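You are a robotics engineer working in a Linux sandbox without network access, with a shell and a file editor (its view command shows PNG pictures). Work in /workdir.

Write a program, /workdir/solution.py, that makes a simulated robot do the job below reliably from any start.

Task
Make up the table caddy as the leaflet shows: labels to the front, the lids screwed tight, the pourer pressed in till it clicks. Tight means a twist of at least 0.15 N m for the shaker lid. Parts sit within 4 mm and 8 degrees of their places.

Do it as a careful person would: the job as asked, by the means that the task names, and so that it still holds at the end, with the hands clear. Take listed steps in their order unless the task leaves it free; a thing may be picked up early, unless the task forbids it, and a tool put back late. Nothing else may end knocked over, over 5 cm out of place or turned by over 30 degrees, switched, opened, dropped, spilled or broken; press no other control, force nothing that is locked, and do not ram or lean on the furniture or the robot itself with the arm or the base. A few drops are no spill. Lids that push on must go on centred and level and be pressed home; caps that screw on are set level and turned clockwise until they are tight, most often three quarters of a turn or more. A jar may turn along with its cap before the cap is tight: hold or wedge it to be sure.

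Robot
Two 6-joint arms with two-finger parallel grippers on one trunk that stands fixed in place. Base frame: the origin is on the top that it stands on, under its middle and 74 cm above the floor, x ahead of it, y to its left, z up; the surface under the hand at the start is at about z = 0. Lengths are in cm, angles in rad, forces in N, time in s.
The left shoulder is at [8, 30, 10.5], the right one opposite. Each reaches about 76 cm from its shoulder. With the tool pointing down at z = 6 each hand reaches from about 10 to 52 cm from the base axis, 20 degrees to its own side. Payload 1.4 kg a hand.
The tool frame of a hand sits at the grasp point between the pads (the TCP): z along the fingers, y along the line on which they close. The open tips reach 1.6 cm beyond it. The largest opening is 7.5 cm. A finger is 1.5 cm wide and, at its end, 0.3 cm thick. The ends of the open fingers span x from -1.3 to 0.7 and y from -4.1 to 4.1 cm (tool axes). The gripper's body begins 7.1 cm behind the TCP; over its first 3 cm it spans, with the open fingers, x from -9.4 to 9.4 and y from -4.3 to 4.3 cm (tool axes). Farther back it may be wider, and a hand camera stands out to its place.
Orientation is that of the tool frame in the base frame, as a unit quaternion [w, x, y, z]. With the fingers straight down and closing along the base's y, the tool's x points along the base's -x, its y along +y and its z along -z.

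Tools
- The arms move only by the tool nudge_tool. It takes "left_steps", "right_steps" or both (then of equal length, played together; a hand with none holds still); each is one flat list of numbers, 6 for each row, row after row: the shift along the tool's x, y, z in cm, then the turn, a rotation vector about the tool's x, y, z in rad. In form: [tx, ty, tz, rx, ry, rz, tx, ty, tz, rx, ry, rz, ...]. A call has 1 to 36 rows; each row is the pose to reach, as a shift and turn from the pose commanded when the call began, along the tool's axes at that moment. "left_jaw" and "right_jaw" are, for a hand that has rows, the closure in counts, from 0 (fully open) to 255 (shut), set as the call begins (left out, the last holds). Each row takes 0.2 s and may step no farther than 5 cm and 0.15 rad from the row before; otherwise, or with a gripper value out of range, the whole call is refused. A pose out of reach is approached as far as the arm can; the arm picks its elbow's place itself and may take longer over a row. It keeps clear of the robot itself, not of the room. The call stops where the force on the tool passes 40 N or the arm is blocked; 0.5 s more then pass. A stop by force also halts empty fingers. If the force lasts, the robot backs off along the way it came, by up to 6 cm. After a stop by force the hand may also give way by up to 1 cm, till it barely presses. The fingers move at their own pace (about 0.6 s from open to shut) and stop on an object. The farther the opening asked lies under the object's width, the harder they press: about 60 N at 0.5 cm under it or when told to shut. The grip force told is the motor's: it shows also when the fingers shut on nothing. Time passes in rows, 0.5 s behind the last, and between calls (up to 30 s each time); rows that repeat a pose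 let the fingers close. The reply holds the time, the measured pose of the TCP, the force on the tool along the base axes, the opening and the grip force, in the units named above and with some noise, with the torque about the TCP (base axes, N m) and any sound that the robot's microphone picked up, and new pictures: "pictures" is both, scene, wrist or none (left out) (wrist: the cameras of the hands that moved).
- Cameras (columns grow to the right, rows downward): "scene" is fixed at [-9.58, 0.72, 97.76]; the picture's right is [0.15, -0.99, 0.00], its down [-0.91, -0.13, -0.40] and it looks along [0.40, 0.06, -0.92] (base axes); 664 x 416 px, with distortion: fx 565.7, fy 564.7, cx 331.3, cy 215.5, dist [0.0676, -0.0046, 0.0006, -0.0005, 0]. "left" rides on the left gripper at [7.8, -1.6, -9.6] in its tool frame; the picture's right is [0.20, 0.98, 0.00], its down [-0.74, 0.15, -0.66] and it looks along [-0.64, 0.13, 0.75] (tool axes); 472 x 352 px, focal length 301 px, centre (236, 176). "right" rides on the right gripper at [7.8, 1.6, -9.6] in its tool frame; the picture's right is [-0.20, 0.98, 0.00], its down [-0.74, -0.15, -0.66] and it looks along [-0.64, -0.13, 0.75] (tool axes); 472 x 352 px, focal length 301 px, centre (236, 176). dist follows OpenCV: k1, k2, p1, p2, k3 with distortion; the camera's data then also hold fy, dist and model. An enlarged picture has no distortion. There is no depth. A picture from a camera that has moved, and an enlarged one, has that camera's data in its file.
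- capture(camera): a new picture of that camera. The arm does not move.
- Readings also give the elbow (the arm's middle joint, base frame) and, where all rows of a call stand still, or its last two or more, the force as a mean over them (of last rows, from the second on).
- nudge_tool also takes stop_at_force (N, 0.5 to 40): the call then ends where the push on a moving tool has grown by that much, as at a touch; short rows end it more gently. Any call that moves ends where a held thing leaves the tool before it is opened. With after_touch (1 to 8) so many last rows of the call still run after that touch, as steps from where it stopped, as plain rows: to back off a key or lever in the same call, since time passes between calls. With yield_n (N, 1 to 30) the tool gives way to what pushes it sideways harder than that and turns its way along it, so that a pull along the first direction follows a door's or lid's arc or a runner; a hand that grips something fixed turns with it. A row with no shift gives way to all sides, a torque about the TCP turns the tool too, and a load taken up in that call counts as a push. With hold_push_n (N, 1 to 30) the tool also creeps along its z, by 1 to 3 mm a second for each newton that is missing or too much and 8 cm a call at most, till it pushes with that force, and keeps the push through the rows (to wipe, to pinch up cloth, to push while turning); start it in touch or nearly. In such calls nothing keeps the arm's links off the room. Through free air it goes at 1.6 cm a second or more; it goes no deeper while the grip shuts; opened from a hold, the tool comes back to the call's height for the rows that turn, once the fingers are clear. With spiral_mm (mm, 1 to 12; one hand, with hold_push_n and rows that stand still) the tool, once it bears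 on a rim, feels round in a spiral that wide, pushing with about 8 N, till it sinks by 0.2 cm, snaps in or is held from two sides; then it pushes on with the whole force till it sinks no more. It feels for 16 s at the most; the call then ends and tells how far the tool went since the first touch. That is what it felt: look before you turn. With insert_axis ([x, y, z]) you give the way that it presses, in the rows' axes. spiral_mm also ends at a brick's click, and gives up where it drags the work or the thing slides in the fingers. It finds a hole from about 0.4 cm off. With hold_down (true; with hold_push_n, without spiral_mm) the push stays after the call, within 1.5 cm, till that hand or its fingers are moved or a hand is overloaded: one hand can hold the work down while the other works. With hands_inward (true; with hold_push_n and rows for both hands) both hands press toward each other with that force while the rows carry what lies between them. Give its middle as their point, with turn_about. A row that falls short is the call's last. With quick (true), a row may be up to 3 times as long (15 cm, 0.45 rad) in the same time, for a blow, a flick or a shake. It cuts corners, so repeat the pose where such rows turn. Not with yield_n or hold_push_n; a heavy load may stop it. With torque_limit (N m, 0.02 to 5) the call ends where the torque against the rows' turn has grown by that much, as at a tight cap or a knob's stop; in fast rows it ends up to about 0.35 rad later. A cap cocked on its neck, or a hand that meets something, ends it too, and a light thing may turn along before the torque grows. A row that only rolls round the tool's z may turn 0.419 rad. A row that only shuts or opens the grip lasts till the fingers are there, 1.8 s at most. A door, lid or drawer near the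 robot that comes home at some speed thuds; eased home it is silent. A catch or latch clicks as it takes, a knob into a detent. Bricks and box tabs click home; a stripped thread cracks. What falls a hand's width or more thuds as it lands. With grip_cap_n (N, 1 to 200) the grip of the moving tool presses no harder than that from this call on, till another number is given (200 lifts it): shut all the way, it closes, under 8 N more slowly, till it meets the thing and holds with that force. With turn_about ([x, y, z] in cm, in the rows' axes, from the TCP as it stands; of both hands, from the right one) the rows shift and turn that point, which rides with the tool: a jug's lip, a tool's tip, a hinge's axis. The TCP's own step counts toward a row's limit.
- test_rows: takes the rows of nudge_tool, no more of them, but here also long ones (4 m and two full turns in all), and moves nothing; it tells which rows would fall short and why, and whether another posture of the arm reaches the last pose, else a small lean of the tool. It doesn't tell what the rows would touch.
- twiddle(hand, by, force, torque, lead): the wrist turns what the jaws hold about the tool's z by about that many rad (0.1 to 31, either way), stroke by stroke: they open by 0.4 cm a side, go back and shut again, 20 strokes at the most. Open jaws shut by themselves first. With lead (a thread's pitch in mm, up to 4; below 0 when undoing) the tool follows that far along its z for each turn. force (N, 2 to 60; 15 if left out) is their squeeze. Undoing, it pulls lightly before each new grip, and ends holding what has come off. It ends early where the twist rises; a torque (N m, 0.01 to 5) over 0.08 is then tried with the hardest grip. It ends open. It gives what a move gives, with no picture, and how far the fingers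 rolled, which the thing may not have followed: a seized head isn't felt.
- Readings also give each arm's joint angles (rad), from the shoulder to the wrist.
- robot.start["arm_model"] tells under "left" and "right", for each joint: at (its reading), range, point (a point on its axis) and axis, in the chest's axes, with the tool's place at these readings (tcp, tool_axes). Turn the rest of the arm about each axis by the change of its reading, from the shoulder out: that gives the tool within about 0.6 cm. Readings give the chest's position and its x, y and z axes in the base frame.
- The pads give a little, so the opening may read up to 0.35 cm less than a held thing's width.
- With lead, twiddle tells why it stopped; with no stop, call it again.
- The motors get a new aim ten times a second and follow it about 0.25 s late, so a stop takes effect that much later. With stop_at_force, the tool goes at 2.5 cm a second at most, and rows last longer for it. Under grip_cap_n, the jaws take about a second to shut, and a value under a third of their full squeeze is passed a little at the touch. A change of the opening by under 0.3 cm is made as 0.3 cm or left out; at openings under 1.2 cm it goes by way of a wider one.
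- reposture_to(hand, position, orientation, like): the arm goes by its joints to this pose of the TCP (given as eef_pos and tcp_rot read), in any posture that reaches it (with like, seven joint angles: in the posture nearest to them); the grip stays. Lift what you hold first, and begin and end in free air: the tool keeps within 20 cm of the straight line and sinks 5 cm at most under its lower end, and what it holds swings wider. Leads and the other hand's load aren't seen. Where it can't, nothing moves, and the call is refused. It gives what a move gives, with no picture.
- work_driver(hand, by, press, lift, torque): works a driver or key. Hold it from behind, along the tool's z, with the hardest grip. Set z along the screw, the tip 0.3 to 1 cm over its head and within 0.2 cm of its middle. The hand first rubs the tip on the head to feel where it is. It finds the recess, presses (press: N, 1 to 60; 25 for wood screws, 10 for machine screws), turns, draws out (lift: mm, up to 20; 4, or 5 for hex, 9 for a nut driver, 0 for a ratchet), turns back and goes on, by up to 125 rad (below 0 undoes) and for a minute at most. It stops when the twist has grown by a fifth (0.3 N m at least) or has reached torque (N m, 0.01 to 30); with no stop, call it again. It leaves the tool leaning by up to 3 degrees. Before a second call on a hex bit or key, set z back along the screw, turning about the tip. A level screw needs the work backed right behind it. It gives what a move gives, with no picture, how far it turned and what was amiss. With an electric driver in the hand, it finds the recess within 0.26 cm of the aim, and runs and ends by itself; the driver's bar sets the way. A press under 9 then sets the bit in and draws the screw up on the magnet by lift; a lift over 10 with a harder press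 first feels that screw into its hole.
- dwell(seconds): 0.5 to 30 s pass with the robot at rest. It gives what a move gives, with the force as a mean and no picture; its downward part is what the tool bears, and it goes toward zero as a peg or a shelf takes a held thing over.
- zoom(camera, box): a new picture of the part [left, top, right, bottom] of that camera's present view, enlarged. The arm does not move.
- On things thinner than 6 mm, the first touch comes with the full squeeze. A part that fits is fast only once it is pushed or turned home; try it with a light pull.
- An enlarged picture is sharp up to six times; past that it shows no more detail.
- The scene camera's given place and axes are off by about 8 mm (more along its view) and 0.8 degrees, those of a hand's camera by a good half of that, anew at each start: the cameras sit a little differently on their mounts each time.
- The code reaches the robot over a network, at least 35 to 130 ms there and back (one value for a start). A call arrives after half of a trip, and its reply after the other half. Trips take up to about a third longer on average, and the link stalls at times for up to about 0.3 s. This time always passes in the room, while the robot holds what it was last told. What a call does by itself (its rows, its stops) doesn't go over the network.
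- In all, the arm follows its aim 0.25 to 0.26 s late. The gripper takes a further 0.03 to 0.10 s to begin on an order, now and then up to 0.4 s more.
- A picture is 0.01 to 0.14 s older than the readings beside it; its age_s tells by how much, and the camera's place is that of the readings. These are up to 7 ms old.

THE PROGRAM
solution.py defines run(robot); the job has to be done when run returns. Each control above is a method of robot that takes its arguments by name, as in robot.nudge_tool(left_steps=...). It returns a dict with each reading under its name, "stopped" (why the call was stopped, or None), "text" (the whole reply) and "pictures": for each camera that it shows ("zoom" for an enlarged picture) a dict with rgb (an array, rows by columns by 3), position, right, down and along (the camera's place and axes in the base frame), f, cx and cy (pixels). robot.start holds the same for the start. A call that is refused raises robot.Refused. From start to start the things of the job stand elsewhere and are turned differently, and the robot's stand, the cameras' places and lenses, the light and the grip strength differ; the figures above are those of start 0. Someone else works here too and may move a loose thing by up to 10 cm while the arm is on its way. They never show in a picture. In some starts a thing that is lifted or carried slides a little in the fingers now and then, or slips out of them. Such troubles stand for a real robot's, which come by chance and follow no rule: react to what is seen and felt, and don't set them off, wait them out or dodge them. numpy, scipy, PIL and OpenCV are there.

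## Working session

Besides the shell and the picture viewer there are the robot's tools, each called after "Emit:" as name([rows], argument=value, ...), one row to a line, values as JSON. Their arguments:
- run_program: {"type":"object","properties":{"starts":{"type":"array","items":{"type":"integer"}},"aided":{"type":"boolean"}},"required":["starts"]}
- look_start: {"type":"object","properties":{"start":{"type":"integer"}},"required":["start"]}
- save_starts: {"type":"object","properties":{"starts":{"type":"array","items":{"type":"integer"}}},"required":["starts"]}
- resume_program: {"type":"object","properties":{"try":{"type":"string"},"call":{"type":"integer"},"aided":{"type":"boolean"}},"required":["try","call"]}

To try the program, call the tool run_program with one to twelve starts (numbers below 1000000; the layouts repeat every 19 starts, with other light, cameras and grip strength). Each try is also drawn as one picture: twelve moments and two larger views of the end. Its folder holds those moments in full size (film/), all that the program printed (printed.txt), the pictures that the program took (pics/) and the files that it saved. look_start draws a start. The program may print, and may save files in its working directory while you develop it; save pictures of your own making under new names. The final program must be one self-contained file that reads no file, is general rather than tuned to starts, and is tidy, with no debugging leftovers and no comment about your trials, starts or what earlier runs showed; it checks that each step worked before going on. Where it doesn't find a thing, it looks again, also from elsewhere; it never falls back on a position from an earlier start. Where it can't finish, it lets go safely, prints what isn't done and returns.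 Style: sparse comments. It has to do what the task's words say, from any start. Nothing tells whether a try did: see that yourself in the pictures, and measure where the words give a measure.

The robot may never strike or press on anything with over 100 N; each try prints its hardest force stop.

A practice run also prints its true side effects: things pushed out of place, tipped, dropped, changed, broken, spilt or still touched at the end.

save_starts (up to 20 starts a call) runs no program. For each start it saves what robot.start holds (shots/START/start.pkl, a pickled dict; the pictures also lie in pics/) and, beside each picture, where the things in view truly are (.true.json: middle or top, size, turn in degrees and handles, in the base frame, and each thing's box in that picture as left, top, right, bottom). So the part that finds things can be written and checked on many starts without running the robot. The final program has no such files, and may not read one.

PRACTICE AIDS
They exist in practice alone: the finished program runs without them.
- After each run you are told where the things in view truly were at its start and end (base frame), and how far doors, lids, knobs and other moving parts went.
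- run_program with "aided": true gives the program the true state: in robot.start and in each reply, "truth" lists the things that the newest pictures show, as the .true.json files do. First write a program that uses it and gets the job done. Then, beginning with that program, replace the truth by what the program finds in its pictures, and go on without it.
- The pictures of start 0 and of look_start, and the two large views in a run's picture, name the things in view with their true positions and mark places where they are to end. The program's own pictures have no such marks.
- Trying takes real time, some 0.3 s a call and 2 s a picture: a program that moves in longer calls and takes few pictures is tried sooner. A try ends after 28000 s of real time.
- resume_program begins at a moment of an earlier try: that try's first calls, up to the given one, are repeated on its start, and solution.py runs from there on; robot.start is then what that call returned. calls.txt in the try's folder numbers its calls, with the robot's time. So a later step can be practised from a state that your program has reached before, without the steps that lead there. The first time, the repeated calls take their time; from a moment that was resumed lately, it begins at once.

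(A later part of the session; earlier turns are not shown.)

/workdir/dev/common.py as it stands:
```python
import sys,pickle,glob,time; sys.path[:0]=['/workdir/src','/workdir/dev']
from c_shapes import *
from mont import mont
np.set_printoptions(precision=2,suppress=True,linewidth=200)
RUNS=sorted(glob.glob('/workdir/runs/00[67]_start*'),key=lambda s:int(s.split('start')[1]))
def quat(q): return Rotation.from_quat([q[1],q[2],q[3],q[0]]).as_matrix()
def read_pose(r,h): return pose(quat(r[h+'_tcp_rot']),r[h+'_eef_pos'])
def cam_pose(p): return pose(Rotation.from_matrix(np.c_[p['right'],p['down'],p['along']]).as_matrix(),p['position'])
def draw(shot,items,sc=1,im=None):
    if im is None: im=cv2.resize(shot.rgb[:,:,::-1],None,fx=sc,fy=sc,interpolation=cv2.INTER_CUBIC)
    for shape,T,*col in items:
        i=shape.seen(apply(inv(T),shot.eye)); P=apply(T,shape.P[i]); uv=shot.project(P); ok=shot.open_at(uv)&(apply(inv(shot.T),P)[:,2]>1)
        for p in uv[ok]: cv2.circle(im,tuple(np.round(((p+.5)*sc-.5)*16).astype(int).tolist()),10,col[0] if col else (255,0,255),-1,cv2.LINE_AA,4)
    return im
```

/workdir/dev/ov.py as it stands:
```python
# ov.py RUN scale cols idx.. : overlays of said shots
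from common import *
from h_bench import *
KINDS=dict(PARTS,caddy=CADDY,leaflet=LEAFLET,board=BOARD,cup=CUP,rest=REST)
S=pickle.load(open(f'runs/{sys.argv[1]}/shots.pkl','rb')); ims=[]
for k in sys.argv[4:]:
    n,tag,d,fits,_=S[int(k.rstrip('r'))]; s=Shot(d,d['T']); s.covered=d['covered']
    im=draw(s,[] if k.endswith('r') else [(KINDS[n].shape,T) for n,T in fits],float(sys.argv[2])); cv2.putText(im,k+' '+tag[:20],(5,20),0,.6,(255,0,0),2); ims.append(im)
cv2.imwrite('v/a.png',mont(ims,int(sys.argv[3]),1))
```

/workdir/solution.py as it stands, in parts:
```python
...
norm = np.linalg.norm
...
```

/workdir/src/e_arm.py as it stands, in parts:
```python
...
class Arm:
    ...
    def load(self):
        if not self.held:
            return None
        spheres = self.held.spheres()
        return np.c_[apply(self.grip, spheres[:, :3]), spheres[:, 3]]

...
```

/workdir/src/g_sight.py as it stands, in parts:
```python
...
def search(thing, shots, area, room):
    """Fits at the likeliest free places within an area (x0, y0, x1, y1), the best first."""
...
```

```bash
cd /workdir && grep -n "snap wake" runs/030_start44/lines.txt; awk '$1>=480 && $1<=720' runs/030_start44/lines.txt | grep -i "sign" | cut -c1-170 | tail -32; grep -h "seek sign" runs/0[23]*/lines.txt | awk '{print $4,$5,$6,$7,$8,$9,$10,$11}' | head -45 | tr '\n' ';'
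```

```text
122:snap wake call 635 MB 607
496    seek sign 0.62 0.60 87 0.46 [22. 10. 12.] 0.52 0.45 91 0.52 [22.  7. 13.]
499    measure sign 1 0.24 0.29 81 0.00 #40 BAD sign d[-18.62  45.93   2.39] t90/3 y-18
501    measure sign 1 0.28 0.31 104 0.06 #41 BAD sign d[-16.65  39.59   5.41] t93/3 y-45
512    seek sign 0.64 0.50 78 0.85 [28. 65. 12.] 0.62 0.59 87 0.44 [22. 10. 12.]
515    measure sign 1 0.35 0.39 100 0.05 #42 BAD sign d[-6.74 82.95  4.44] t92/3 y26
517    measure sign 1 0.26 0.31 82 0.00 #43 BAD sign d[-18.81  45.03   2.33] t89/3 y24
528    seek sign 0.64 0.50 78 0.86 [28. 65. 12.] 0.64 0.50 78 0.85 [28. 65. 12.]
531    measure sign 1 0.35 0.39 91 0.06 #44 BAD sign d[-6.71 83.38  3.99] t93/3 y21
533    measure sign 1 0.34 0.38 100 0.05 #45 BAD sign d[-6.71 82.94  4.39] t92/3 y34
606    seek sign 0.63 0.57 92 0.58 [24.  8. 13.] 0.62 0.56 50 0.76 [14. 10. 13.]
609    measure sign 1 0.23 0.26 94 0.00 #48 BAD sign d[-8.64 45.54  4.47] t88/3 y-31
612    measure sign 1 0.49 0.34 103 0.75 #49 BAD sign d[-19.47  52.7   -0.82] t0/3 y-7
615    measure sign 2 0.60 0.47 183 0.66 #50 BAD sign d[-20.41  52.41  -0.92] t8/3 y-8
617    measure sign 3 0.72 0.58 270 0.70 #51 BAD sign d[-20.5   52.12  -0.95] t10/3 y-8
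0.88 0.79 167 0.59 [ 36. -30. 1.];0.88 0.75 323 0.64 [ 34. -10. 1.];0.86 0.77 275 0.55 [ 36. -30. 1.];0.81 0.70 279 0.61 [ 31. -20. 1.];0.90 0.80 235 0.60 [ 36. -29. 1.];0.88 0.75 259 0.68 [ 37. -31. 1.];0.87 0.74 322 0.66 [ 34. -10. 1.];0.90 0.75 367 0.70 [ 36. -29. 1.];0.89 0.77 204 0.66 [ 36. -30. 1.];0.89 0.77 235 0.67 [ 36. -24. 1.];0.93 0.79 357 0.69 [ 31. -30. 1.];0.59 0.61 58 0.43 [ 42. -37. -0.];0.67 0.76 26 0.75 [ 2. -24. 13.];0.67 0.76 26 0.75 [ 2. -24. 13.];0.69 0.84 34 0.43 [ 15. -36. 12.];0.87 0.84 93 0.58 [ 32. -37. 1.];0.89 0.83 93 0.70 [ 32. -19. 1.];0.84 0.76 192 0.53 [ 33. -25. 1.];0.86 0.76 312 0.55 [ 33. -10. 1.];0.87 0.74 375 0.61 [ 32. -41. 1.];0.73 0.88 47 0.25 [ 36. -14. 0.];0.85 0.75 319 0.56 [ 36. -10. 1.];0.85 0.72 162 0.77 [ 36. -15. 1.];0.89 0.73 437 0.74 [ 36. -30. 1.];0.90 0.77 465 0.61 [ 36. -10. 1.];0.79 0.68 159 0.71 [ 34. -20. 1.];0.83 0.71 179 0.71 [ 31. -25. 1.];0.79 0.70 300 0.49 [ 29. -21. 1.];0.91 0.76 232 0.77 [ 36. -29. 1.];0.68 0.85 20 0.76 [ 15. -21. 10.];0.71 0.79 24 0.88 [26. 66. 12.] 0.63;0.71 0.79 24 0.88 [26. 66. 12.] 0.63;0.61 0.58 85 0.46 [23. 9. 12.] 0.60;0.64 0.52 67 0.86 [28. 64. 14.] 0.61;0.64 0.52 67 0.86 [28. 64. 14.] 0.61;0.66 0.78 20 0.83 [ 5. -33. 10.];0.64 0.49 109 0.83 [28. 65. 12.] 0.61;0.64 0.49 109 0.83 [28. 65. 12.] 0.61;0.60 0.58 81 0.42 [23. 9. 12.] 0.41;0.72 0.79 25 0.90 [26. 66. 12.] 0.67;0.72 0.79 25 0.90 [26. 66. 12.] 0.67;0.62 0.60 87 0.46 [22. 10. 12.] 0.52;0.64 0.50 78 0.85 [28. 65. 12.] 0.62;0.64 0.50 78 0.86 [28. 65. 12.] 0.64;0.63 0.57 92 0.58 [24. 8. 13.] 0.62;
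```

```bash
cd /workdir && for s in 43 45; do echo == $s; grep -v " lower \| over \| turn \| seat \| marks\| poise \| shut \|  caddy 0\| hold \|pregrasp\|^snap [0-9]" runs/030_start$s/lines.txt | awk '/INJECT/{on=1} on' | cut -c1-175 | head -75; done
```

```text
== 43
141  INJECT chilli 29 41 [38.1  7.9 15.1] bottom 10.9
143   travel:943 < travel:2304 < poise:1814 < feed:1843 < pocket:1978
snap trouble144 call 143 MB 446
153    seek chilli 0.80 0.63 380 0.77 [49. 14.  2.]
156   caddy at 0.83 364 [ 0.09  0.01 -0.04] #20 caddy d[ 0.24  0.07 -0.24] t0/0 y0
159    measure chilli 1 0.71 0.55 149 0.86 #21 chilli d[-0.24  0.2  -0.02] t90/90 y0
161    measure chilli 2 0.77 0.59 305 0.86 #22 chilli d[-0.22  0.01 -0.02] t90/90 y0 faced
161  leg chilli d[-0.22  0.01 -0.02] t90/90 y0 faced left tilt 75 w4.6 cost 15.1 [22.37  4.3   2.28]
186    measure chilli 1 0.76 0.65 157 0.68 #26 chilli d[ 0.18  0.21 -0.02] t90/90 y0 faced
188    measure chilli 2 0.73 0.57 308 0.74 #27 chilli d[ 0.15  0.22 -0.02] t90/90 y0 faced
188  leg chilli d[ 0.15  0.22 -0.02] t90/90 y0 faced left tilt -60 w4.6 cost 3.5 final
220    measure chilli 1 0.76 0.61 135 0.83 #32 chilli d[ 0.1  -0.09  0.  ] t0/0 y-0
223    measure chilli 2 0.80 0.62 252 0.84 #33 chilli d[ 0.06 -0.01  0.  ] t0/0 y-0 faced
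223  pocketed chilli d[ 0.06 -0.01  0.  ] t0/0 y-0 faced
225    measure oregano 1 0.83 0.66 143 0.90 #34 oregano d[0.27 0.15 0.  ] t0/0 y0
227    measure oregano 2 0.84 0.66 288 0.85 #35 oregano d[0.21 0.14 0.  ] t0/0 y-0
229    measure oregano 3 0.81 0.63 440 0.81 #36 oregano d[0.23 0.14 0.  ] t0/0 y-0
229  leg oregano d[0.23 0.14 0.  ] t0/0 y-0 faced right tilt -30 w4.6 cost 6.8 final
268    measure oregano 1 0.78 0.64 131 0.82 #43 oregano d[0.19 0.03 0.  ] t0/0 y0
271    measure oregano 2 0.81 0.65 255 0.79 #44 oregano d[0.25 0.   0.  ] t0/0 y0
271  pocketed oregano d[0.25 0.   0.  ] t0/0 y0 faced
273    measure lid 1 0.80 0.73 75 0.79 #45 lid d[-0.14 -0.02  0.  ] t0/0 y0
275    measure lid 2 0.88 0.74 145 0.87 #46 lid d[-0.07 -0.04  0.  ] t0/0 y0
275  leg lid d[-0.07 -0.04  0.  ] t0/0 y0 left tilt 0 w4.4 cost 3.8 final
290    spot 0.80 100 [-0.15 -0.01 -0.04] #50 cheese d[ 0.04  0.03 -0.04] t1/0 y0 faced
330   ! stopped in row 6 (left hand): the torque grew by the amount asked; the commanded pose is now the measured one
344    gauge 0.84 #51 lid d[ 0.09  0.06 -0.21] t1/0 y0
346    gauge 0.93 #52 lid d[ 0.05  0.11 -0.18] t1/0 y0
346  capped 12.7 lid d[ 0.05  0.11 -0.18] t1/0 y0 cheese d[0.15 0.03 0.  ] t0/0 y-0 faced [0.01 0.04 6.77]
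349    measure lid 1 0.82 0.76 70 0.79 #53 lid d[0.28 0.14 0.  ] t0/0 y0
351    measure lid 2 0.91 0.77 142 0.87 #54 lid d[0.23 0.11 0.  ] t0/0 y0
351  leg lid d[0.23 0.11 0.  ] t0/0 y0 right tilt -15 w4.4 cost 6.6 final
365  INJECT lid 13 20 [35.8 -9.1 11.8] bottom 10.8
367   travel:943 < travel:2304 < poise:1814 < cap:2003 < persist:2168
snap trouble368 call 367 MB 446
377    seek lid 0.67 0.67 82 0.42 [34.  7.  9.] 0.56 0.48 216 0.43 [ 35. -17.   5.]
380    measure lid 1 0.50 0.58 88 0.00 #57 BAD lid d[-3.06 -4.1   1.73] t21/0 y0
383    measure lid 1 0.56 0.47 83 0.65 #58 BAD lid d[-1.96 -2.38  2.43] t24/51 y0
385    measure lid 2 0.56 0.46 174 0.53 #59 BAD lid d[-1.84 -0.27  1.76] t18/51 y0
387    measure lid 3 0.58 0.47 245 0.52 #60 BAD lid d[-0.71 -0.55  0.96] t22/51 y0
399    seek lid 0.58 0.45 91 0.78 [ 29. -33.   1.] 0.55 0.47 81 0.60 [ 8. 20.  1.]
401    measure lid 1 0.43 0.37 78 0.49 #61 BAD lid d[-0.35 -7.85  0.83] t22/0 y0
404    measure lid 1 0.23 0.27 88 0.00 #62 BAD lid d[-22.76  -0.61  -0.17] t22/0 y0
415    seek lid 0.69 0.69 82 0.44 [35.  8.  9.] 0.53 0.45 80 0.60 [ 8. 19.  1.]
418    measure lid 1 0.78 0.81 65 0.50 #63 lid d[ 0.05  0.   -0.1 ] t1/0 y0
420    measure lid 2 0.86 0.78 109 0.71 #64 lid d[ 0.05 -0.02 -0.13] t1/0 y0
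423   caddy at 0.81 372 [0.04 0.04 0.  ] #65 caddy d[ 0.19  0.09 -0.2 ] t0/0 y0
426    measure chilli 1 0.79 0.66 122 0.84 #66 chilli d[ 0.03 -0.02  0.  ] t0/0 y-0
429    measure chilli 2 0.82 0.65 244 0.82 #67 chilli d[0.08 0.05 0.  ] t0/0 y-0 faced
429  pocketed chilli d[0.08 0.05 0.  ] t0/0 y-0 faced
432    measure lid 1 0.74 0.78 79 0.33 #68 lid d[-0.35 -0.03 -0.16] t20/19 y0
434    measure lid 2 0.88 0.78 163 0.65 #69 lid d[-0.21 -0.03 -0.19] t19/19 y0
434  leg lid d[-0.21 -0.03 -0.19] t19/19 y0 left tilt -15 w4.4 cost 5.8 final
448    spot 0.71 105 [ 0.04  0.04 -0.07] #73 chilli d[ 0.12  0.06 -0.07] t0/0 y-0 faced
491   ! stopped in row 10 (left hand): the torque grew by the amount asked; the commanded pose is now the measured one
500    gauge 0.85 #74 lid d[ 0.14 -0.03 -0.2 ] t0/0 y0
503    gauge 0.93 #75 lid d[ 0.13  0.   -0.18] t1/0 y0
503  capped 12.8 lid d[ 0.13  0.   -0.18] t1/0 y0 chilli d[0.08 0.05 0.  ] t0/0 y3 faced [0.03 0.06 6.78]
506    measure lid 1 0.87 0.81 86 0.71 #76 lid d[ 0.13 -0.02 -0.22] t0/0 y0
509    measure lid 2 0.95 0.82 174 0.78 #77 lid d[ 0.13  0.   -0.19] t0/0 y0
509  leg lid d[ 0.13  0.   -0.19] t0/0 y0 right tilt -15 w4.4 cost 3.8 final
525  INJECT lid 11 20 [36.5 -1.2 11.3] bottom 10.4
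527   travel:943 < travel:2304 < poise:1814 < cap:2003 < persist:2168
snap trouble528 call 527 MB 483
537    seek lid 0.69 0.68 76 0.48 [36.  5.  7.] 0.60 0.62 99 0.25 [34.  4. 10.]
540    measure lid 1 0.50 0.50 85 0.33 #80 BAD lid d[-1.24 -0.02  0.87] t17/58 y0
543    measure lid 2 0.57 0.51 166 0.41 #81 BAD lid d[-1.34  0.13  0.84] t18/58 y0
546    measure lid 3 0.57 0.53 235 0.28 #82 BAD lid d[-0.04 -0.24  0.04] t16/58 y0
548    measure lid 1 0.46 0.54 89 0.00 #83 BAD lid d[-3.28  1.76  2.46] t18/0 y0
559    seek lid 0.69 0.68 76 0.48 [36.  5.  7.] 0.60 0.62 99 0.25 [34.  4. 10.]
562    measure lid 1 0.61 0.57 70 0.54 #84 BAD lid d[-0.23  0.29  0.59] t4/58 y0
564    measure lid 2 0.55 0.51 149 0.34 #85 BAD lid d[-0.07  0.09  0.08] t23/58 y0
566    measure lid 3 0.55 0.48 235 0.41 #86 BAD lid d[ 0.4  -0.65 -0.68] t21/58 y0
568    measure lid 1 0.43 0.48 83 0.09 #87 BAD lid d[-2.53 -0.79  2.23] t19/58 y0
579    seek lid 0.68 0.63 212 0.40 [36.  5.  7.] 0.62 0.56 175 0.42 [34.  3.  9.]
== 45
177  INJECT oregano 11 22 [ 40.9 -13.9  10. ] bottom 5.8
179   travel:943 < travel:2304 < poise:1814 < feed:1843 < pocket:1978
snap trouble180 call 179 MB 452
182  slid 0.78 0.63 [ 0.61  0.02  1.13 -0.12 -1.68  0.1 ] oregano d[ 0.19  0.09 -0.12] t0/1 y-0 faced
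182  put back 0 [ 44.95 -22.47   0.54] 0.9999140826161093
204   caddy at 0.73 319 [ 0.   -0.02  0.07] #26 caddy d[ 0.09  0.04 -0.13] t0/0 y0
206    measure oregano 1 0.81 0.63 152 0.93 #27 BAD oregano d[0.19 0.18 0.  ] t0/0 y90 faced
208    measure oregano 2 0.84 0.64 299 0.93 #28 oregano d[0.05 0.21 0.  ] t0/0 y-0 faced
208  leg oregano d[0.05 0.21 0.  ] t0/0 y-0 faced right tilt 0 w4.6 cost 3.0 final
242    measure oregano 1 0.74 0.65 125 0.64 #33 oregano d[-0.05  0.02  0.  ] t0/0 y1
245    measure oregano 2 0.76 0.63 247 0.67 #34 oregano d[ 0.04 -0.01  0.  ] t0/0 y1
245  pocketed oregano d[ 0.04 -0.01  0.  ] t0/0 y1 faced
247    measure lid 1 0.82 0.74 75 0.79 #35 lid d[-0.19 -0.01  0.  ] t0/0 y0
249    measure lid 2 0.89 0.74 149 0.88 #36 lid d[-0.2  -0.01  0.  ] t0/0 y0
249  leg lid d[-0.2  -0.01  0.  ] t0/0 y0 left tilt 0 w4.4 cost 3.7 final
260  INJECT lid 9 15 [35.4 14.5 11.7] bottom 10.6
262   travel:943 < travel:2304 < poise:1814 < cap:2003 < persist:2168
snap trouble263 call 262 MB 453
272    seek lid 0.64 0.57 244 0.41 [36. 16.  1.] 0.58 0.54 231 0.28 [36. 16.  0.]
274    measure lid 1 0.59 0.50 78 0.66 #39 BAD lid d[-0.29  1.02 -0.13] t17/152 y0
276    measure lid 2 0.53 0.48 148 0.35 #40 BAD lid d[ 0.34  0.14 -0.8 ] t0/152 y0
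278    measure lid 3 0.56 0.51 231 0.33 #41 BAD lid d[ 0.15  0.06 -0.8 ] t0/152 y0
280    measure lid 1 0.60 0.54 69 0.62 #42 BAD lid d[-0.09  0.36 -0.8 ] t0/152 y0
282    measure lid 2 0.54 0.50 153 0.35 #43 BAD lid d[ 0.06  0.14 -0.8 ] t0/152 y0
284    measure lid 3 0.53 0.50 227 0.27 #44 BAD lid d[-0.02  0.05 -0.8 ] t0/152 y0
295    seek lid 0.66 0.60 241 0.40 [36. 16.  1.] 0.61 0.54 64 0.69 [ 66. -20.   1.]
298    measure lid 1 0.62 0.53 71 0.70 #45 BAD lid d[-0.09  0.89 -0.45] t14/152 y0
300    measure lid 2 0.55 0.52 150 0.32 #46 BAD lid d[ 0.02  0.1  -0.8 ] t0/152 y0
302    measure lid 3 0.55 0.51 229 0.28 #47 BAD lid d[-0.07 -0.02 -0.8 ] t0/152 y0
305    measure lid 1 0.19 0.22 86 0.02 #48 BAD lid d[38.45  4.9   0.11] t23/0 y0
317    seek lid 0.62 0.58 321 0.26 [36. 16.  1.] 0.59 0.49 266 0.52 [31. -1.  8.]
320    measure lid 1 0.60 0.57 68 0.56 #49 BAD lid d[-0.04  0.29 -0.8 ] t0/152 y0
322    measure lid 2 0.56 0.52 148 0.34 #50 BAD lid d[ 0.08  0.09 -0.8 ] t0/152 y0
324    measure lid 3 0.55 0.51 223 0.28 #51 BAD lid d[ 0.01  0.03 -0.8 ] t0/152 y0
327    measure lid 1 0.46 0.54 85 0.00 #52 BAD lid d[ -3.01 -15.5   -2.4 ] t25/6 y0
339   seek:1494 < relocate:1560 < recover:2158 < persist:2167
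snap trouble340 call 339 MB 457
344   caddy at 0.83 277 [-0.04  0.06 -0.  ] #53 caddy d[ 0.07  0.12 -0.2 ] t1/0 y0
347    measure cheese 1 0.76 0.67 135 0.66 #54 cheese d[0.05 0.01 0.  ] t0/0 y-0
350    measure cheese 2 0.77 0.64 256 0.67 #55 cheese d[0.06 0.07 0.  ] t0/0 y-0
350  pocketed cheese d[0.06 0.07 0.  ] t0/0 y-0 faced
352    measure lid 1 0.46 0.54 87 0.00 #56 BAD lid d[ -2.99 -15.48  -2.44] t25/6 y0
360    seek lid 0.48 0.55 87 0.06 [33.  8.  5.] 0.40 0.35 235 0.30 [27. 13.  1.]
372    seek lid 0.53 0.55 157 0.13 [ 66. -23.   1.] 0.47 0.42 158 0.34 [37. 12.  9.]
374    measure lid 1 0.21 0.25 87 0.00 #57 BAD lid d[38.52  4.35  0.12] t22/0 y0
386    seek lid 0.52 0.57 99 0.10 [37. 17.  0.] 0.47 0.42 158 0.34 [37. 12.  9.]
389    measure lid 1 0.61 0.52 76 0.67 #58 BAD lid d[-0.24  1.04 -0.32] t17/152 y0
391    measure lid 2 0.55 0.50 152 0.38 #59 BAD lid d[-0.24  0.22 -0.8 ] t0/152 y0
393    measure lid 3 0.56 0.51 232 0.30 #60 BAD lid d[-0.3   0.09 -0.8 ] t0/152 y0
404   seek:1494 < relocate:1560 < inspect:1540 < fetch:1940 < cap:2001
snap trouble405 call 404 MB 459
409   caddy at 0.82 293 [-0.06  0.05 -0.03] #61 caddy d[ 0.05  0.1  -0.23] t1/0 y0
412    measure cheese 1 0.75 0.66 120 0.67 #62 cheese d[ 0.   -0.03  0.  ] t0/0 y-0
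415    measure cheese 2 0.77 0.64 234 0.67 #63 cheese d[0.01 0.06 0.  ] t0/0 y-0 faced
415  pocketed cheese d[0.01 0.06 0.  ] t0/0 y-0 faced
418    measure lid 1 0.44 0.52 70 0.06 #64 BAD lid d[-0.73 -3.85 -2.93] t23/6 y0
427    seek lid 0.60 0.69 77 0.12 [30. -1.  8.] 0.58 0.57 114 0.30 [39. -2.  5.]
430    measure lid 1 0.44 0.52 85 0.00 #65 BAD lid d[ -2.77 -15.14  -2.12] t20/6 y0
432    measure lid 1 0.39 0.47 75 0.00 #66 BAD lid d[  4.16 -16.25  -6.99] t15/6 y0
444    seek lid 0.53 0.47 167 0.37 [ 64. -21.   1.] 0.46 0.45 221 0.16 [36. 16.  0.]
447    measure lid 1 0.18 0.21 81 0.00 #67 BAD lid d[34.73  4.17 -0.22] t20/0 y0
459    seek lid 0.58 0.52 81 0.57 [ 32. -34.   0.] 0.52 0.50 229 0.18 [36. 16.  1.]
461    measure lid 1 0.27 0.27 63 0.22 #68 BAD lid d[ 1.05 -8.36  0.48] t20/0 y0
464    measure lid 1 0.57 0.48 76 0.67 #69 BAD lid d[-0.25  1.09 -0.16] t17/152 y0
466    measure lid 2 0.53 0.50 148 0.30 #70 BAD lid d[-0.05  0.05 -0.8 ] t0/152 y0
468    measure lid 3 0.54 0.52 223 0.23 #71 BAD lid d[ 0.06 -0.03 -0.8 ] t0/152 y0
479   seek:1494 < relocate:1560 < inspect:1540 < fetch:1940 < cap:2001
snap trouble480 call 479 MB 460
484   caddy at 0.81 300 [-0.11  0.14 -0.03] #72 caddy d[-0.01  0.2  -0.23] t1/0 y1
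487    measure cheese 1 0.77 0.67 134 0.65 #73 cheese d[-0.01  0.08  0.  ] t0/0 y-0
490    measure cheese 2 0.77 0.64 257 0.66 #74 cheese d[0.04 0.11 0.  ] t0/0 y-0
490  pocketed cheese d[0.04 0.11 0.  ] t0/0 y-0 faced
493    measure lid 1 0.61 0.56 68 0.60 #75 BAD lid d[-0.05  0.3  -0.92] t9/152 y0
495    measure lid 2 0.59 0.54 150 0.43 #76 BAD lid d[ 0.12  0.24 -0.8 ] t0/152 y0
497    measure lid 3 0.59 0.55 225 0.29 #77 BAD lid d[ 0.13  0.17 -0.8 ] t0/152 y0
```

```bash
cd /workdir && export OMP_NUM_THREADS=1 && python - <<'E'
import pickle,numpy as np
np.set_printoptions(precision=2,suppress=True,linewidth=200)
for run,a,b in (('024_start21',82,85),('024_start21',514,520),('029_start42',79,82),('029_start42',186,190),('029_start37',162,166),('027_start29',140,144)):
    L=pickle.load(open(f'runs/{run}/log.pkl','rb')); print(run)
    for i in range(a,b+1):
        n,k,r=L[i]; h='left' if 'left_steps' in k else 'right'
        if n=='nudge_tool': print('  ',i,len(k[h+'_steps'])//6,k.get(h+'_jaw'),r[h+'_eef_pos'],r[h+'_opening'],r['time_s'],r.get('stopped'))
E
awk '$1>=500 && $1<=535' runs/024_start21/lines.txt | cut -c1-160 | head -30
```

```text
024_start21
   82 4 255 [37.89, 54.3, 5.65] 4.56 217.7 None
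   83 8 None [37.75, 54.1, 9.3] 4.56 220.0 None
   85 20 None [39.19, 47.07, 10.64] 0.0 222.6 stopped in row 6 (left hand): the held thing left the tool; the commanded pose is now the measured one
024_start21
   514 3 None [24.33, 9.14, 13.02] 6.23 1194.4 None
   515 2 None [24.3, 9.07, 12.84] 6.23 1195.5 None
   516 8 None [24.27, 7.66, 7.78] 6.23 1197.8 None
   517 2 None [24.13, 7.73, 7.44] 6.23 1198.9 None
   518 4 255 [24.14, 7.73, 7.41] 4.6 1200.5 None
   519 8 None [24.34, 7.69, 12.0] 2.34 1203.3 stopped in row 8 (left hand): the held thing left the tool; the commanded pose is now the measured one
   520 9 None [24.26, 7.89, 24.49] 2.35 1205.8 None
029_start42
   79 4 255 [41.04, 29.88, 5.61] 4.57 215.4 None
   80 8 None [40.89, 29.96, 9.29] 4.57 217.7 None
   82 19 None [39.02, 29.77, 11.46] 0.0 220.4 stopped in row 6 (left hand): the held thing left the tool; the commanded pose is now the measured one
029_start42
   186 2 None [36.81, -26.7, 5.55] 6.16 428.9 None
   187 2 None [36.76, -26.67, 5.58] 6.16 430.1 None
   188 4 255 [36.72, -26.69, 5.6] 4.57 431.7 None
   189 8 None [36.76, -26.79, 9.66] 4.54 433.9 None
029_start37
   162 2 None [41.88, -14.59, 5.29] 6.15 357.5 None
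   163 2 None [41.83, -14.39, 5.1] 6.15 358.4 None
   164 4 255 [41.74, -14.39, 5.12] 4.56 360.0 None
   165 8 None [41.85, -14.36, 9.78] 4.56 362.2 None
027_start29
   140 2 None [41.24, 47.2, 4.01] 7.45 344.3 None
   141 2 None [41.07, 47.28, 4.07] 7.45 345.4 None
   142 4 255 [41.29, 47.31, 5.07] 4.84 347.0 None
   143 8 None [40.99, 47.14, 7.89] 4.84 349.3 None
500    lower F [0.3, -0.7, 3.8] Mz -0.01 op 4.56 err [-0.04  0.08  0.33] 0.9
506    measure oil 1 0.64 0.57 168 0.46 #72 BAD oil d[-0.01 -0.12  0.  ] t0/0 y89 faced
509    measure oil 2 0.69 0.57 314 0.57 #73 oil d[-0.05 -0.12  0.  ] t0/0 y-1 faced
509  leg oil d[-0.05 -0.12  0.  ] t0/0 y-1 faced left tilt -15 w4.6 cost 0.7 final
513    pregrasp 0.58 0.18 150 [ 0.09 -0.12  0.01] #74 oil d[-0.01 -0.26  0.01] t0/0 y-1 faced
518    shut F [0.1, 0.0, 0.9] Mz 0.05 op 4.6 err [ 0.    0.04 -0.09] 0.2
519   ! stopped in row 8 (left hand): the held thing left the tool; the commanded pose is now the measured one
519   lift:1747 < fetch:1888 < pocket:1919 < persist:2075
522  lag [-0.01  0.    0.01  0.02  0.1  -0.04]
524  lag [ 0.09 -0.01 -0.06 -0.01 -0.01  0.  ]
526  lag [-0.05  0.01  0.03  0.02  0.02  0.01]
527    seek oil 0.60 0.43 189 0.79 [27. 24.  3.] 0.55 0.37 193 0.83 [27. 22.  2.]
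528  lag [ 0.03 -0.01  0.02  0.04  0.08  0.01]
529    measure oil 1 0.34 0.31 143 0.23 #75 BAD oil d[-0.53 -1.04 -1.97] t17/52 y0
530  lag [ 0.04 -0.05 -0.   -0.04 -0.02 -0.02]
531    measure oil 1 0.24 0.21 132 0.23 #76 BAD oil d[ 0.15  1.53 -7.8 ] t0/23 y11
533   travel:928 < take_stance:1044 < survey:1433 < seek:1467 < relocate:1531
```

```bash
cd /workdir && export OMP_NUM_THREADS=1 && cat > dev/mer.py <<'E'
import re,glob,numpy as np,sys,collections
np.set_printoptions(precision=2,suppress=True,linewidth=200)
D=collections.defaultdict(list)
for f in glob.glob('/workdir/runs/%s*/lines.txt'%sys.argv[1]):
    for l in open(f):
        m=re.search(r'measure (\w+) (\d) (\S+) (\S+) (\S+) (\S+) #\d+ (BAD )?\w+ d\[(.*?)\] t(\d+)/(\d+)',l)
        if m:
            d=np.array(m[8].split(),float); good=np.linalg.norm(d)<.8 and abs(int(m[9])-int(m[10]))<12
            far=np.linalg.norm(d)>3
            if good or far: D[m[1] if m[1] in('lid','sign','pourer','oil') else 'shaker',min(int(m[2]),2),'good' if good else 'FAR'].append([float(m[3]),float(m[4]),float(m[6])])
for k in sorted(D):
    A=np.array(D[k]); ps=(0,2,10,50) if k[2]=='good' else (50,90,100)
    print(k,len(A),'merit',np.percentile(A[:,0],ps),'support',np.percentile(A[:,1],ps),'colour',np.percentile(A[:,2],ps))
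E
python dev/mer.py '0[23]'
```

```text
('lid', 1, 'FAR') 45 merit [0.35 0.47 0.56] support [0.4  0.54 0.58] colour [0.   0.37 0.65]
('lid', 1, 'good') 119 merit [0.67 0.68 0.69 0.8 ] support [0.67 0.68 0.7  0.76] colour [0.08 0.09 0.1  0.77]
('lid', 2, 'good') 95 merit [0.74 0.78 0.82 0.89] support [0.67 0.68 0.7  0.75] colour [0.25 0.44 0.64 0.86]
('oil', 1, 'FAR') 3 merit [0.34 0.65 0.73] support [0.39 0.54 0.58] colour [0.23 0.69 0.8 ]
('oil', 1, 'good') 90 merit [0.5  0.56 0.63 0.71] support [0.46 0.48 0.53 0.59] colour [0.24 0.32 0.47 0.69]
('oil', 2, 'FAR') 2 merit [0.71 0.72 0.72] support [0.55 0.55 0.55] colour [0.78 0.78 0.78]
('oil', 2, 'good') 112 merit [0.63 0.64 0.66 0.73] support [0.47 0.51 0.54 0.58] colour [0.35 0.4  0.47 0.68]
('pourer', 1, 'good') 43 merit [0.7  0.72 0.72 0.79] support [0.67 0.67 0.69 0.73] colour [0.23 0.23 0.25 0.6 ]
('pourer', 2, 'good') 37 merit [0.72 0.74 0.81 0.85] support [0.65 0.66 0.7  0.73] colour [0.4  0.4  0.42 0.67]
('shaker', 1, 'FAR') 7 merit [0.57 0.64 0.66] support [0.45 0.48 0.48] colour [0.85 0.9  0.95]
('shaker', 1, 'good') 272 merit [0.59 0.63 0.65 0.76] support [0.47 0.5  0.57 0.65] colour [0.16 0.17 0.25 0.74]
('shaker', 2, 'FAR') 7 merit [0.59 0.62 0.63] support [0.42 0.44 0.45] colour [0.73 0.83 0.85]
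('shaker', 2, 'good') 286 merit [0.66 0.68 0.71 0.79] support [0.45 0.5  0.57 0.64] colour [0.44 0.52 0.61 0.76]
('sign', 1, 'FAR') 90 merit [0.42 0.51 0.62] support [0.42 0.53 0.62] colour [0.04 0.55 0.83]
('sign', 1, 'good') 30 merit [0.82 0.82 0.84 0.88] support [0.75 0.77 0.79 0.84] colour [0.42 0.43 0.52 0.69]
('sign', 2, 'FAR') 31 merit [0.52 0.58 0.72] support [0.43 0.51 0.58] colour [0.46 0.73 0.83]
('sign', 2, 'good') 30 merit [0.87 0.88 0.91 0.95] support [0.77 0.79 0.81 0.85] colour [0.41 0.42 0.57 0.73]
```

```bash
cd /workdir && export OMP_NUM_THREADS=1 && grep -v " lower \| over \| turn \| seat \| marks\| poise \| shut \|  caddy 0\| hold \|pregrasp\|^snap [0-9]" runs/030_start44/lines.txt | awk '/INJECT/{on=1} on' | cut -c1-150 | grep -v "caddy at\|^snap" | awk 'NR<=48 || (NR>85 && NR<135)'
```

```text
718  INJECT chilli 12 15 [29.   2.5  8.3] bottom 4.2
720   travel:943 < travel:2304 < poise:1814 < feed:1843 < pocket:1978
730    seek chilli 0.64 0.46 356 0.80 [29.  0.  5.] 0.61 0.45 383 0.68 [31.  2.  4.]
733    measure chilli 1 0.61 0.48 101 0.80 #72 BAD chilli d[-0.19  0.65 -1.33] t91/46 y0
736    measure chilli 2 0.61 0.43 235 0.81 #73 BAD chilli d[-0.28  0.62 -1.27] t91/46 y0
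739    measure chilli 3 0.61 0.42 365 0.84 #74 BAD chilli d[-0.25  0.88 -1.24] t91/46 y0
742    measure chilli 4 0.65 0.47 486 0.79 #75 BAD chilli d[-0.34  1.12 -1.69] t90/46 y0
744    measure chilli 5 0.65 0.47 632 0.79 #76 BAD chilli d[-0.41  0.96 -1.69] t90/46 y0
750    measure chilli 1 0.63 0.48 90 0.87 #78 BAD chilli d[ 1.71  0.92 -2.32] t90/46 y0
752    measure chilli 2 0.62 0.44 229 0.84 #79 BAD chilli d[ 1.17  1.49 -1.76] t96/46 y0
754    measure chilli 3 0.64 0.43 389 0.90 #80 BAD chilli d[-0.72 -0.12  0.1 ] t21/46 y0
756    measure chilli 4 0.63 0.42 537 0.88 #81 BAD chilli d[-1.12  0.19  0.12] t19/46 y0 faced
758    measure chilli 5 0.66 0.46 477 0.85 #82 BAD chilli d[ 0.34 -0.13 -2.32] t90/46 y0 faced
761    measure chilli 6 0.66 0.47 596 0.83 #83 BAD chilli d[ 1.16 -0.03 -2.32] t90/46 y0
761   plan:1733 < fetch:1941 < pocket:1976 < persist:2168
769    measure chilli 1 0.62 0.48 91 0.82 #85 BAD chilli d[-1.02 -2.04 -0.22] t24/46 y0
772    measure chilli 2 0.60 0.46 195 0.69 #86 BAD chilli d[-1.31  1.14 -1.69] t90/46 y0
774    measure chilli 3 0.64 0.49 311 0.69 #87 BAD chilli d[-1.15  1.77 -1.69] t90/46 y0
776    measure chilli 4 0.64 0.47 431 0.74 #88 BAD chilli d[-1.09  2.06 -1.69] t90/46 y0
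779    measure chilli 5 0.62 0.46 516 0.70 #89 BAD chilli d[-1.06  2.02 -1.69] t90/46 y0
781    measure chilli 6 0.61 0.45 662 0.71 #90 BAD chilli d[-0.73  4.72 -2.69] t90/61 y0
781   plan:1733 < fetch:1941 < pocket:1976 < persist:2168
790    measure chilli 1 0.60 0.48 67 0.87 #92 BAD chilli d[ 1.82  2.07 -3.79] t91/61 y0
792    measure chilli 2 0.64 0.47 208 0.82 #93 BAD chilli d[ 1.01  0.52 -2.69] t90/61 y0
794    measure chilli 3 0.62 0.44 324 0.81 #94 BAD chilli d[ 0.81  0.4  -2.69] t90/61 y0
797    measure chilli 4 0.59 0.41 435 0.78 #95 BAD chilli d[ 0.9   0.49 -2.69] t90/61 y0
805    seek chilli 0.75 0.55 375 0.85 [29. -1.  7.] 0.71 0.53 302 0.84 [29.  1.  4.]
807    measure chilli 1 0.60 0.44 147 0.80 #96 BAD chilli d[ 0.56  0.57 -1.24] t89/61 y0
810    measure chilli 2 0.64 0.45 285 0.84 #97 BAD chilli d[ 0.66  0.27 -1.21] t91/61 y0
812    measure chilli 3 0.63 0.42 388 0.90 #98 BAD chilli d[ 1.28  0.28 -1.08] t89/61 y0
815    measure chilli 4 0.63 0.44 529 0.83 #99 BAD chilli d[ 1.27  0.33 -1.  ] t89/61 y0
818    measure chilli 5 0.62 0.41 714 0.84 #100 BAD chilli d[ 0.58 -0.24 -0.91] t89/61 y0
821    measure chilli 6 0.62 0.42 822 0.82 #101 BAD chilli d[-0.02 -0.24 -0.84] t19/61 y0
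823    measure chilli 1 0.59 0.46 125 0.73 #102 BAD chilli d[-1.32 -0.1  -1.01] t23/61 y0
826    measure chilli 2 0.61 0.42 267 0.86 #103 BAD chilli d[-1.37  1.7  -1.14] t93/61 y0
828    measure chilli 3 0.59 0.41 407 0.80 #104 BAD chilli d[ 0.34  0.14 -1.57] t90/61 y0
836    seek chilli 0.66 0.49 269 0.80 [31.  0.  4.] 0.65 0.48 312 0.79 [30.  2.  6.]
838    measure chilli 1 0.66 0.49 144 0.85 #105 BAD chilli d[ 0.19 -0.39 -0.44] t87/61 y0
841    measure chilli 2 0.64 0.45 261 0.86 #106 BAD chilli d[ 0.1  -0.85 -1.04] t86/61 y0
843    measure chilli 3 0.59 0.41 406 0.77 #107 BAD chilli d[ 0.81  0.61 -1.33] t91/61 y0
845    measure chilli 1 0.63 0.45 138 0.87 #108 BAD chilli d[ 0.58  0.43 -1.42] t88/61 y0
848    measure chilli 2 0.63 0.44 282 0.86 #109 BAD chilli d[ 0.59  0.1  -1.21] t86/61 y0
851    measure chilli 3 0.61 0.42 405 0.81 #110 BAD chilli d[-0.03  0.33 -0.71] t23/61 y0
854    measure chilli 4 0.59 0.41 523 0.75 #111 BAD chilli d[ 0.34 -0.71 -1.09] t20/61 y0
865    seek chilli 0.66 0.49 333 0.76 [31. -2.  2.] 0.63 0.49 253 0.65 [31.  1.  5.]
867    measure chilli 1 0.56 0.41 119 0.78 #112 BAD chilli d[-0.9   0.24 -0.97] t19/61 y0
870    measure chilli 2 0.59 0.40 284 0.82 #113 BAD chilli d[-0.52 -1.1  -2.02] t90/61 y0
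873    measure chilli 3 0.60 0.40 384 0.84 #114 BAD chilli d[ 1.04  0.75 -1.75] t85/61 y0
1011    measure chilli 2 0.64 0.44 267 0.90 #148 BAD chilli d[ 0.45 -0.11 -1.25] t89/61 y0
1013    measure chilli 3 0.63 0.42 403 0.90 #149 BAD chilli d[ 0.13 -0.24 -0.77] t90/61 y0
1016    measure chilli 4 0.62 0.42 519 0.85 #150 BAD chilli d[ 0.83  0.66 -1.45] t91/61 y0
1019    measure chilli 5 0.60 0.41 654 0.81 #151 BAD chilli d[ 0.86  0.63 -1.49] t91/61 y0
1022    measure chilli 6 0.59 0.40 767 0.79 #152 BAD chilli d[ 0.82  0.5  -1.4 ] t89/61 y0
1030    seek chilli 0.75 0.56 262 0.88 [35.  3.  3.] 0.71 0.52 294 0.86 [29.  2.  4.]
1033    measure chilli 1 0.53 0.42 128 0.61 #153 BAD chilli d[-0.77  1.3  -1.07] t19/61 y0
1036    measure chilli 2 0.55 0.40 248 0.69 #154 BAD chilli d[-0.99  1.13 -1.08] t18/61 y0
1039    measure chilli 3 0.58 0.42 320 0.72 #155 BAD chilli d[ 0.99  0.37 -2.69] t90/61 y0
1041    measure chilli 1 0.59 0.48 140 0.64 #156 BAD chilli d[-1.19  1.85 -1.69] t6/61 y0
1044    measure chilli 2 0.63 0.44 266 0.84 #157 BAD chilli d[-0.65  0.72 -0.91] t21/61 y0
1046    measure chilli 3 0.63 0.43 416 0.86 #158 BAD chilli d[ 1.1  -0.25 -1.38] t87/61 y0
1049    measure chilli 4 0.64 0.43 545 0.89 #159 BAD chilli d[ 0.76 -0.18 -1.35] t85/61 y0
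1052    measure chilli 5 0.61 0.42 689 0.82 #160 BAD chilli d[ 0.86 -0.14 -1.28] t82/61 y0
1054    measure chilli 6 0.62 0.42 855 0.85 #161 BAD chilli d[ 0.73  0.1  -1.22] t79/61 y0
1056    measure chilli 1 0.67 0.48 149 0.94 #162 BAD chilli d[ 1.16 -0.06 -1.37] t20/61 y0
1058    measure chilli 2 0.58 0.39 282 0.85 #163 BAD chilli d[-0.19  0.84 -0.59] t18/61 y0
1060    measure chilli 3 0.57 0.38 423 0.79 #164 BAD chilli d[ 1.02  0.12 -1.09] t90/61 y0
1068    seek chilli 0.74 0.55 243 0.89 [35.  2.  4.] 0.72 0.53 289 0.87 [28.  1.  5.]
1071    measure chilli 1 0.55 0.42 136 0.70 #165 BAD chilli d[-0.81  1.65 -0.85] t16/61 y0
1074    measure chilli 2 0.58 0.41 252 0.76 #166 BAD chilli d[-0.92  1.48 -1.1 ] t18/61 y0
1077    measure chilli 3 0.59 0.41 362 0.78 #167 BAD chilli d[-0.42 -0.43 -0.87] t20/61 y0
1080    measure chilli 1 0.60 0.43 143 0.85 #168 BAD chilli d[ 0.4   0.05 -1.13] t81/61 y0
1083    measure chilli 2 0.62 0.44 293 0.83 #169 BAD chilli d[ 0.25  0.06 -1.15] t81/61 y0
1086    measure chilli 3 0.60 0.40 399 0.86 #170 BAD chilli d[ 0.67 -0.2  -1.71] t90/61 y0
1089    measure chilli 4 0.59 0.39 532 0.82 #171 BAD chilli d[ 0.09 -0.32 -1.  ] t20/61 y0
1100    seek chilli 0.72 0.53 292 0.86 [36.  3.  3.] 0.71 0.54 244 0.80 [30.  2.  4.]
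1103    measure chilli 1 0.59 0.46 142 0.72 #172 BAD chilli d[-1.24  2.34 -1.17] t21/61 y0
1106    measure chilli 2 0.62 0.44 257 0.85 #173 BAD chilli d[ 1.09 -0.18 -2.69] t90/61 y0
1108    measure chilli 3 0.61 0.42 374 0.82 #174 BAD chilli d[-0.21  0.3  -1.12] t20/61 y0
1110    measure chilli 4 0.60 0.41 481 0.82 #175 BAD chilli d[ 0.05 -0.18 -1.28] t22/61 y0
1113    measure chilli 1 0.53 0.40 143 0.67 #176 BAD chilli d[-0.78  2.05 -0.83] t21/61 y0
1116    measure chilli 2 0.60 0.41 261 0.85 #177 BAD chilli d[ 0.02 -0.84 -1.29] t87/61 y0
1118    measure chilli 3 0.63 0.44 348 0.84 #178 BAD chilli d[ 0.34 -0.09 -0.53] t94/61 y0
1121    measure chilli 4 0.63 0.44 558 0.82 #179 BAD chilli d[ 0.54  0.27 -1.13] t88/61 y0
1124    measure chilli 5 0.62 0.42 706 0.83 #180 BAD chilli d[ 0.67  0.13 -1.12] t86/61 y0
1126    measure chilli 6 0.60 0.41 859 0.81 #181 BAD chilli d[ 0.6  -0.02 -1.06] t84/61 y0
1126   inspect:1541 < fetch:1940 < pocket:1976 < persist:2168
1133    measure chilli 1 0.62 0.43 144 0.91 #183 BAD chilli d[ 0.31 -0.15 -0.33] t88/61 y0
1135    measure chilli 2 0.60 0.41 297 0.83 #184 BAD chilli d[ 0.2  -0.01 -0.36] t86/61 y0
1138    measure chilli 3 0.63 0.43 441 0.87 #185 BAD chilli d[-0.07 -0.14 -0.26] t81/61 y0
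1141    measure chilli 4 0.64 0.44 573 0.84 #186 BAD chilli d[ 0.07 -0.1  -0.26] t77/61 y0
1143    measure chilli 5 0.67 0.45 715 0.89 #187 BAD chilli d[ 0.02 -0.13 -0.32] t72/61 y0
1143  leg BAD chilli d[ 0.02 -0.13 -0.32] t72/61 y0 right tilt -60 w4.6 cost 13.9 [19.    1.92  0.  ]
1168    measure chilli 1 0.75 0.63 156 0.73 #191 chilli d[ 0.06 -0.11  0.  ] t0/0 y-0
1170    measure chilli 2 0.77 0.62 313 0.71 #192 chilli d[ 0.06 -0.07  0.  ] t0/0 y-0
1173    measure chilli 3 0.81 0.64 469 0.79 #193 chilli d[ 0.07 -0.05  0.  ] t0/0 y-0
1173  leg chilli d[ 0.07 -0.05  0.  ] t0/0 y-0 faced right tilt -45 w4.6 cost 3.6 final
1208    measure chilli 1 0.78 0.64 137 0.80 #198 chilli d[-0.05  0.03  0.  ] t0/0 y-0
```

```bash
cd /workdir && export OMP_NUM_THREADS=1 && awk '$1>=1330' runs/030_start44/lines.txt | grep "INJECT\|measure lid\|seek lid\|capped" | cut -c1-140 | sed -n '1,14p;34,50p'
```

```text
1354    measure lid 1 0.86 0.80 73 0.77 #230 lid d[-0.14  0.11  0.  ] t0/0 y0
1356    measure lid 2 0.90 0.75 146 0.86 #231 lid d[-0.1   0.03  0.  ] t0/0 y0
1369  INJECT lid 5 11 [28.3 17.5 10.5] bottom 9.6
1381    seek lid 0.62 0.58 224 0.33 [24. 16.  0.] 0.59 0.68 77 0.11 [25.  3.  8.]
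1383    measure lid 1 0.49 0.56 71 0.09 #234 BAD lid d[ 0.14 -0.2  -0.28] t12/161 y0
1385    measure lid 1 0.30 0.35 77 0.00 #235 BAD lid d[  1.34 -15.18   7.67] t1/161 y0
1396    seek lid 0.64 0.59 249 0.31 [24. 16.  1.] 0.63 0.57 154 0.43 [ 21. -16.   1.]
1399    measure lid 1 0.53 0.60 84 0.09 #236 BAD lid d[-0.04 -0.14  0.2 ] t19/161 y0
1402    measure lid 1 0.12 0.14 88 0.00 #237 BAD lid d[-1.92  6.86 -0.8 ] t0/0 y0
1414    seek lid 0.61 0.58 334 0.23 [24. 16.  1.] 0.60 0.68 77 0.14 [25. -1.  6.]
1417    measure lid 1 0.54 0.62 84 0.07 #238 BAD lid d[-0.18 -0.16  0.29] t20/161 y0
1420    measure lid 1 0.20 0.24 87 0.00 #239 BAD lid d[  2.02 -15.91   6.72] t22/161 y0
1445    measure lid 1 0.36 0.42 88 0.00 #243 BAD lid d[  3.53 -16.55   5.17] t23/161 y0
1453    seek lid 0.55 0.54 158 0.26 [24. 16.  1.] 0.46 0.50 67 0.22 [25. 10.  4.]
1647    seek lid 0.90 0.74 150 0.90 [ 23. -25.   1.]
1649    measure lid 1 0.69 0.78 82 0.10 #271 lid d[-0.12 -0.14  0.  ] t0/0 y0
1657    seek lid 0.88 0.72 148 0.89 [ 23. -25.   1.]
1670    measure lid 1 0.69 0.78 81 0.10 #275 lid d[-0.14 -0.09  0.  ] t0/0 y0
1678    seek lid 0.91 0.75 149 0.89 [ 23. -25.   1.]
1680    measure lid 1 0.69 0.80 73 0.10 #276 lid d[-0.14 -0.13  0.  ] t0/0 y0
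1688    seek lid 0.88 0.73 148 0.88 [ 23. -26.   1.]
1690    measure lid 1 0.69 0.80 73 0.10 #277 lid d[-0.16 -0.1   0.  ] t0/0 y0
1698    seek lid 0.86 0.71 191 0.81 [ 23. -26.   1.]
1709    measure lid 1 0.69 0.79 83 0.10 #281 lid d[-0.16 -0.13  0.  ] t0/0 y0
1717    seek lid 0.87 0.71 158 0.89 [ 23. -25.   1.]
1719    measure lid 1 0.70 0.81 73 0.11 #282 lid d[-0.16 -0.1   0.  ] t0/0 y0
1727    seek lid 0.88 0.72 155 0.89 [ 23. -25.   1.]
1729    measure lid 1 0.69 0.80 73 0.10 #283 lid d[-0.12 -0.12  0.  ] t0/0 y0
1737    seek lid 0.89 0.73 150 0.90 [ 23. -25.   1.]
1750    measure lid 1 0.70 0.81 73 0.11 #287 lid d[-0.17 -0.1   0.  ] t0/0 y0
1758    seek lid 0.87 0.73 191 0.78 [ 23. -26.   1.]
```

```bash
cd /workdir && export OMP_NUM_THREADS=1 && python dev/ov.py 030_start44 0.8 3 271r 234r 236r 72r 96r 187 && cp v/a.png v/b.png && python dev/ov.py 030_start45 0.8 3 39r 40r 41r && cp v/a.png v/c.png && python dev/ov.py 030_start43 0.8 3 58r 80r 81r && python - <<'E'
import cv2,numpy as np
ims=[cv2.imread(f'/workdir/v/{k}.png') for k in 'bca']; w=max(i.shape[1] for i in ims)
cv2.imwrite('/workdir/v/a.png',np.vstack([np.pad(i,((0,0),(0,w-i.shape[1]),(0,0))) for i in ims]))
E
```

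```text
(no output)
```

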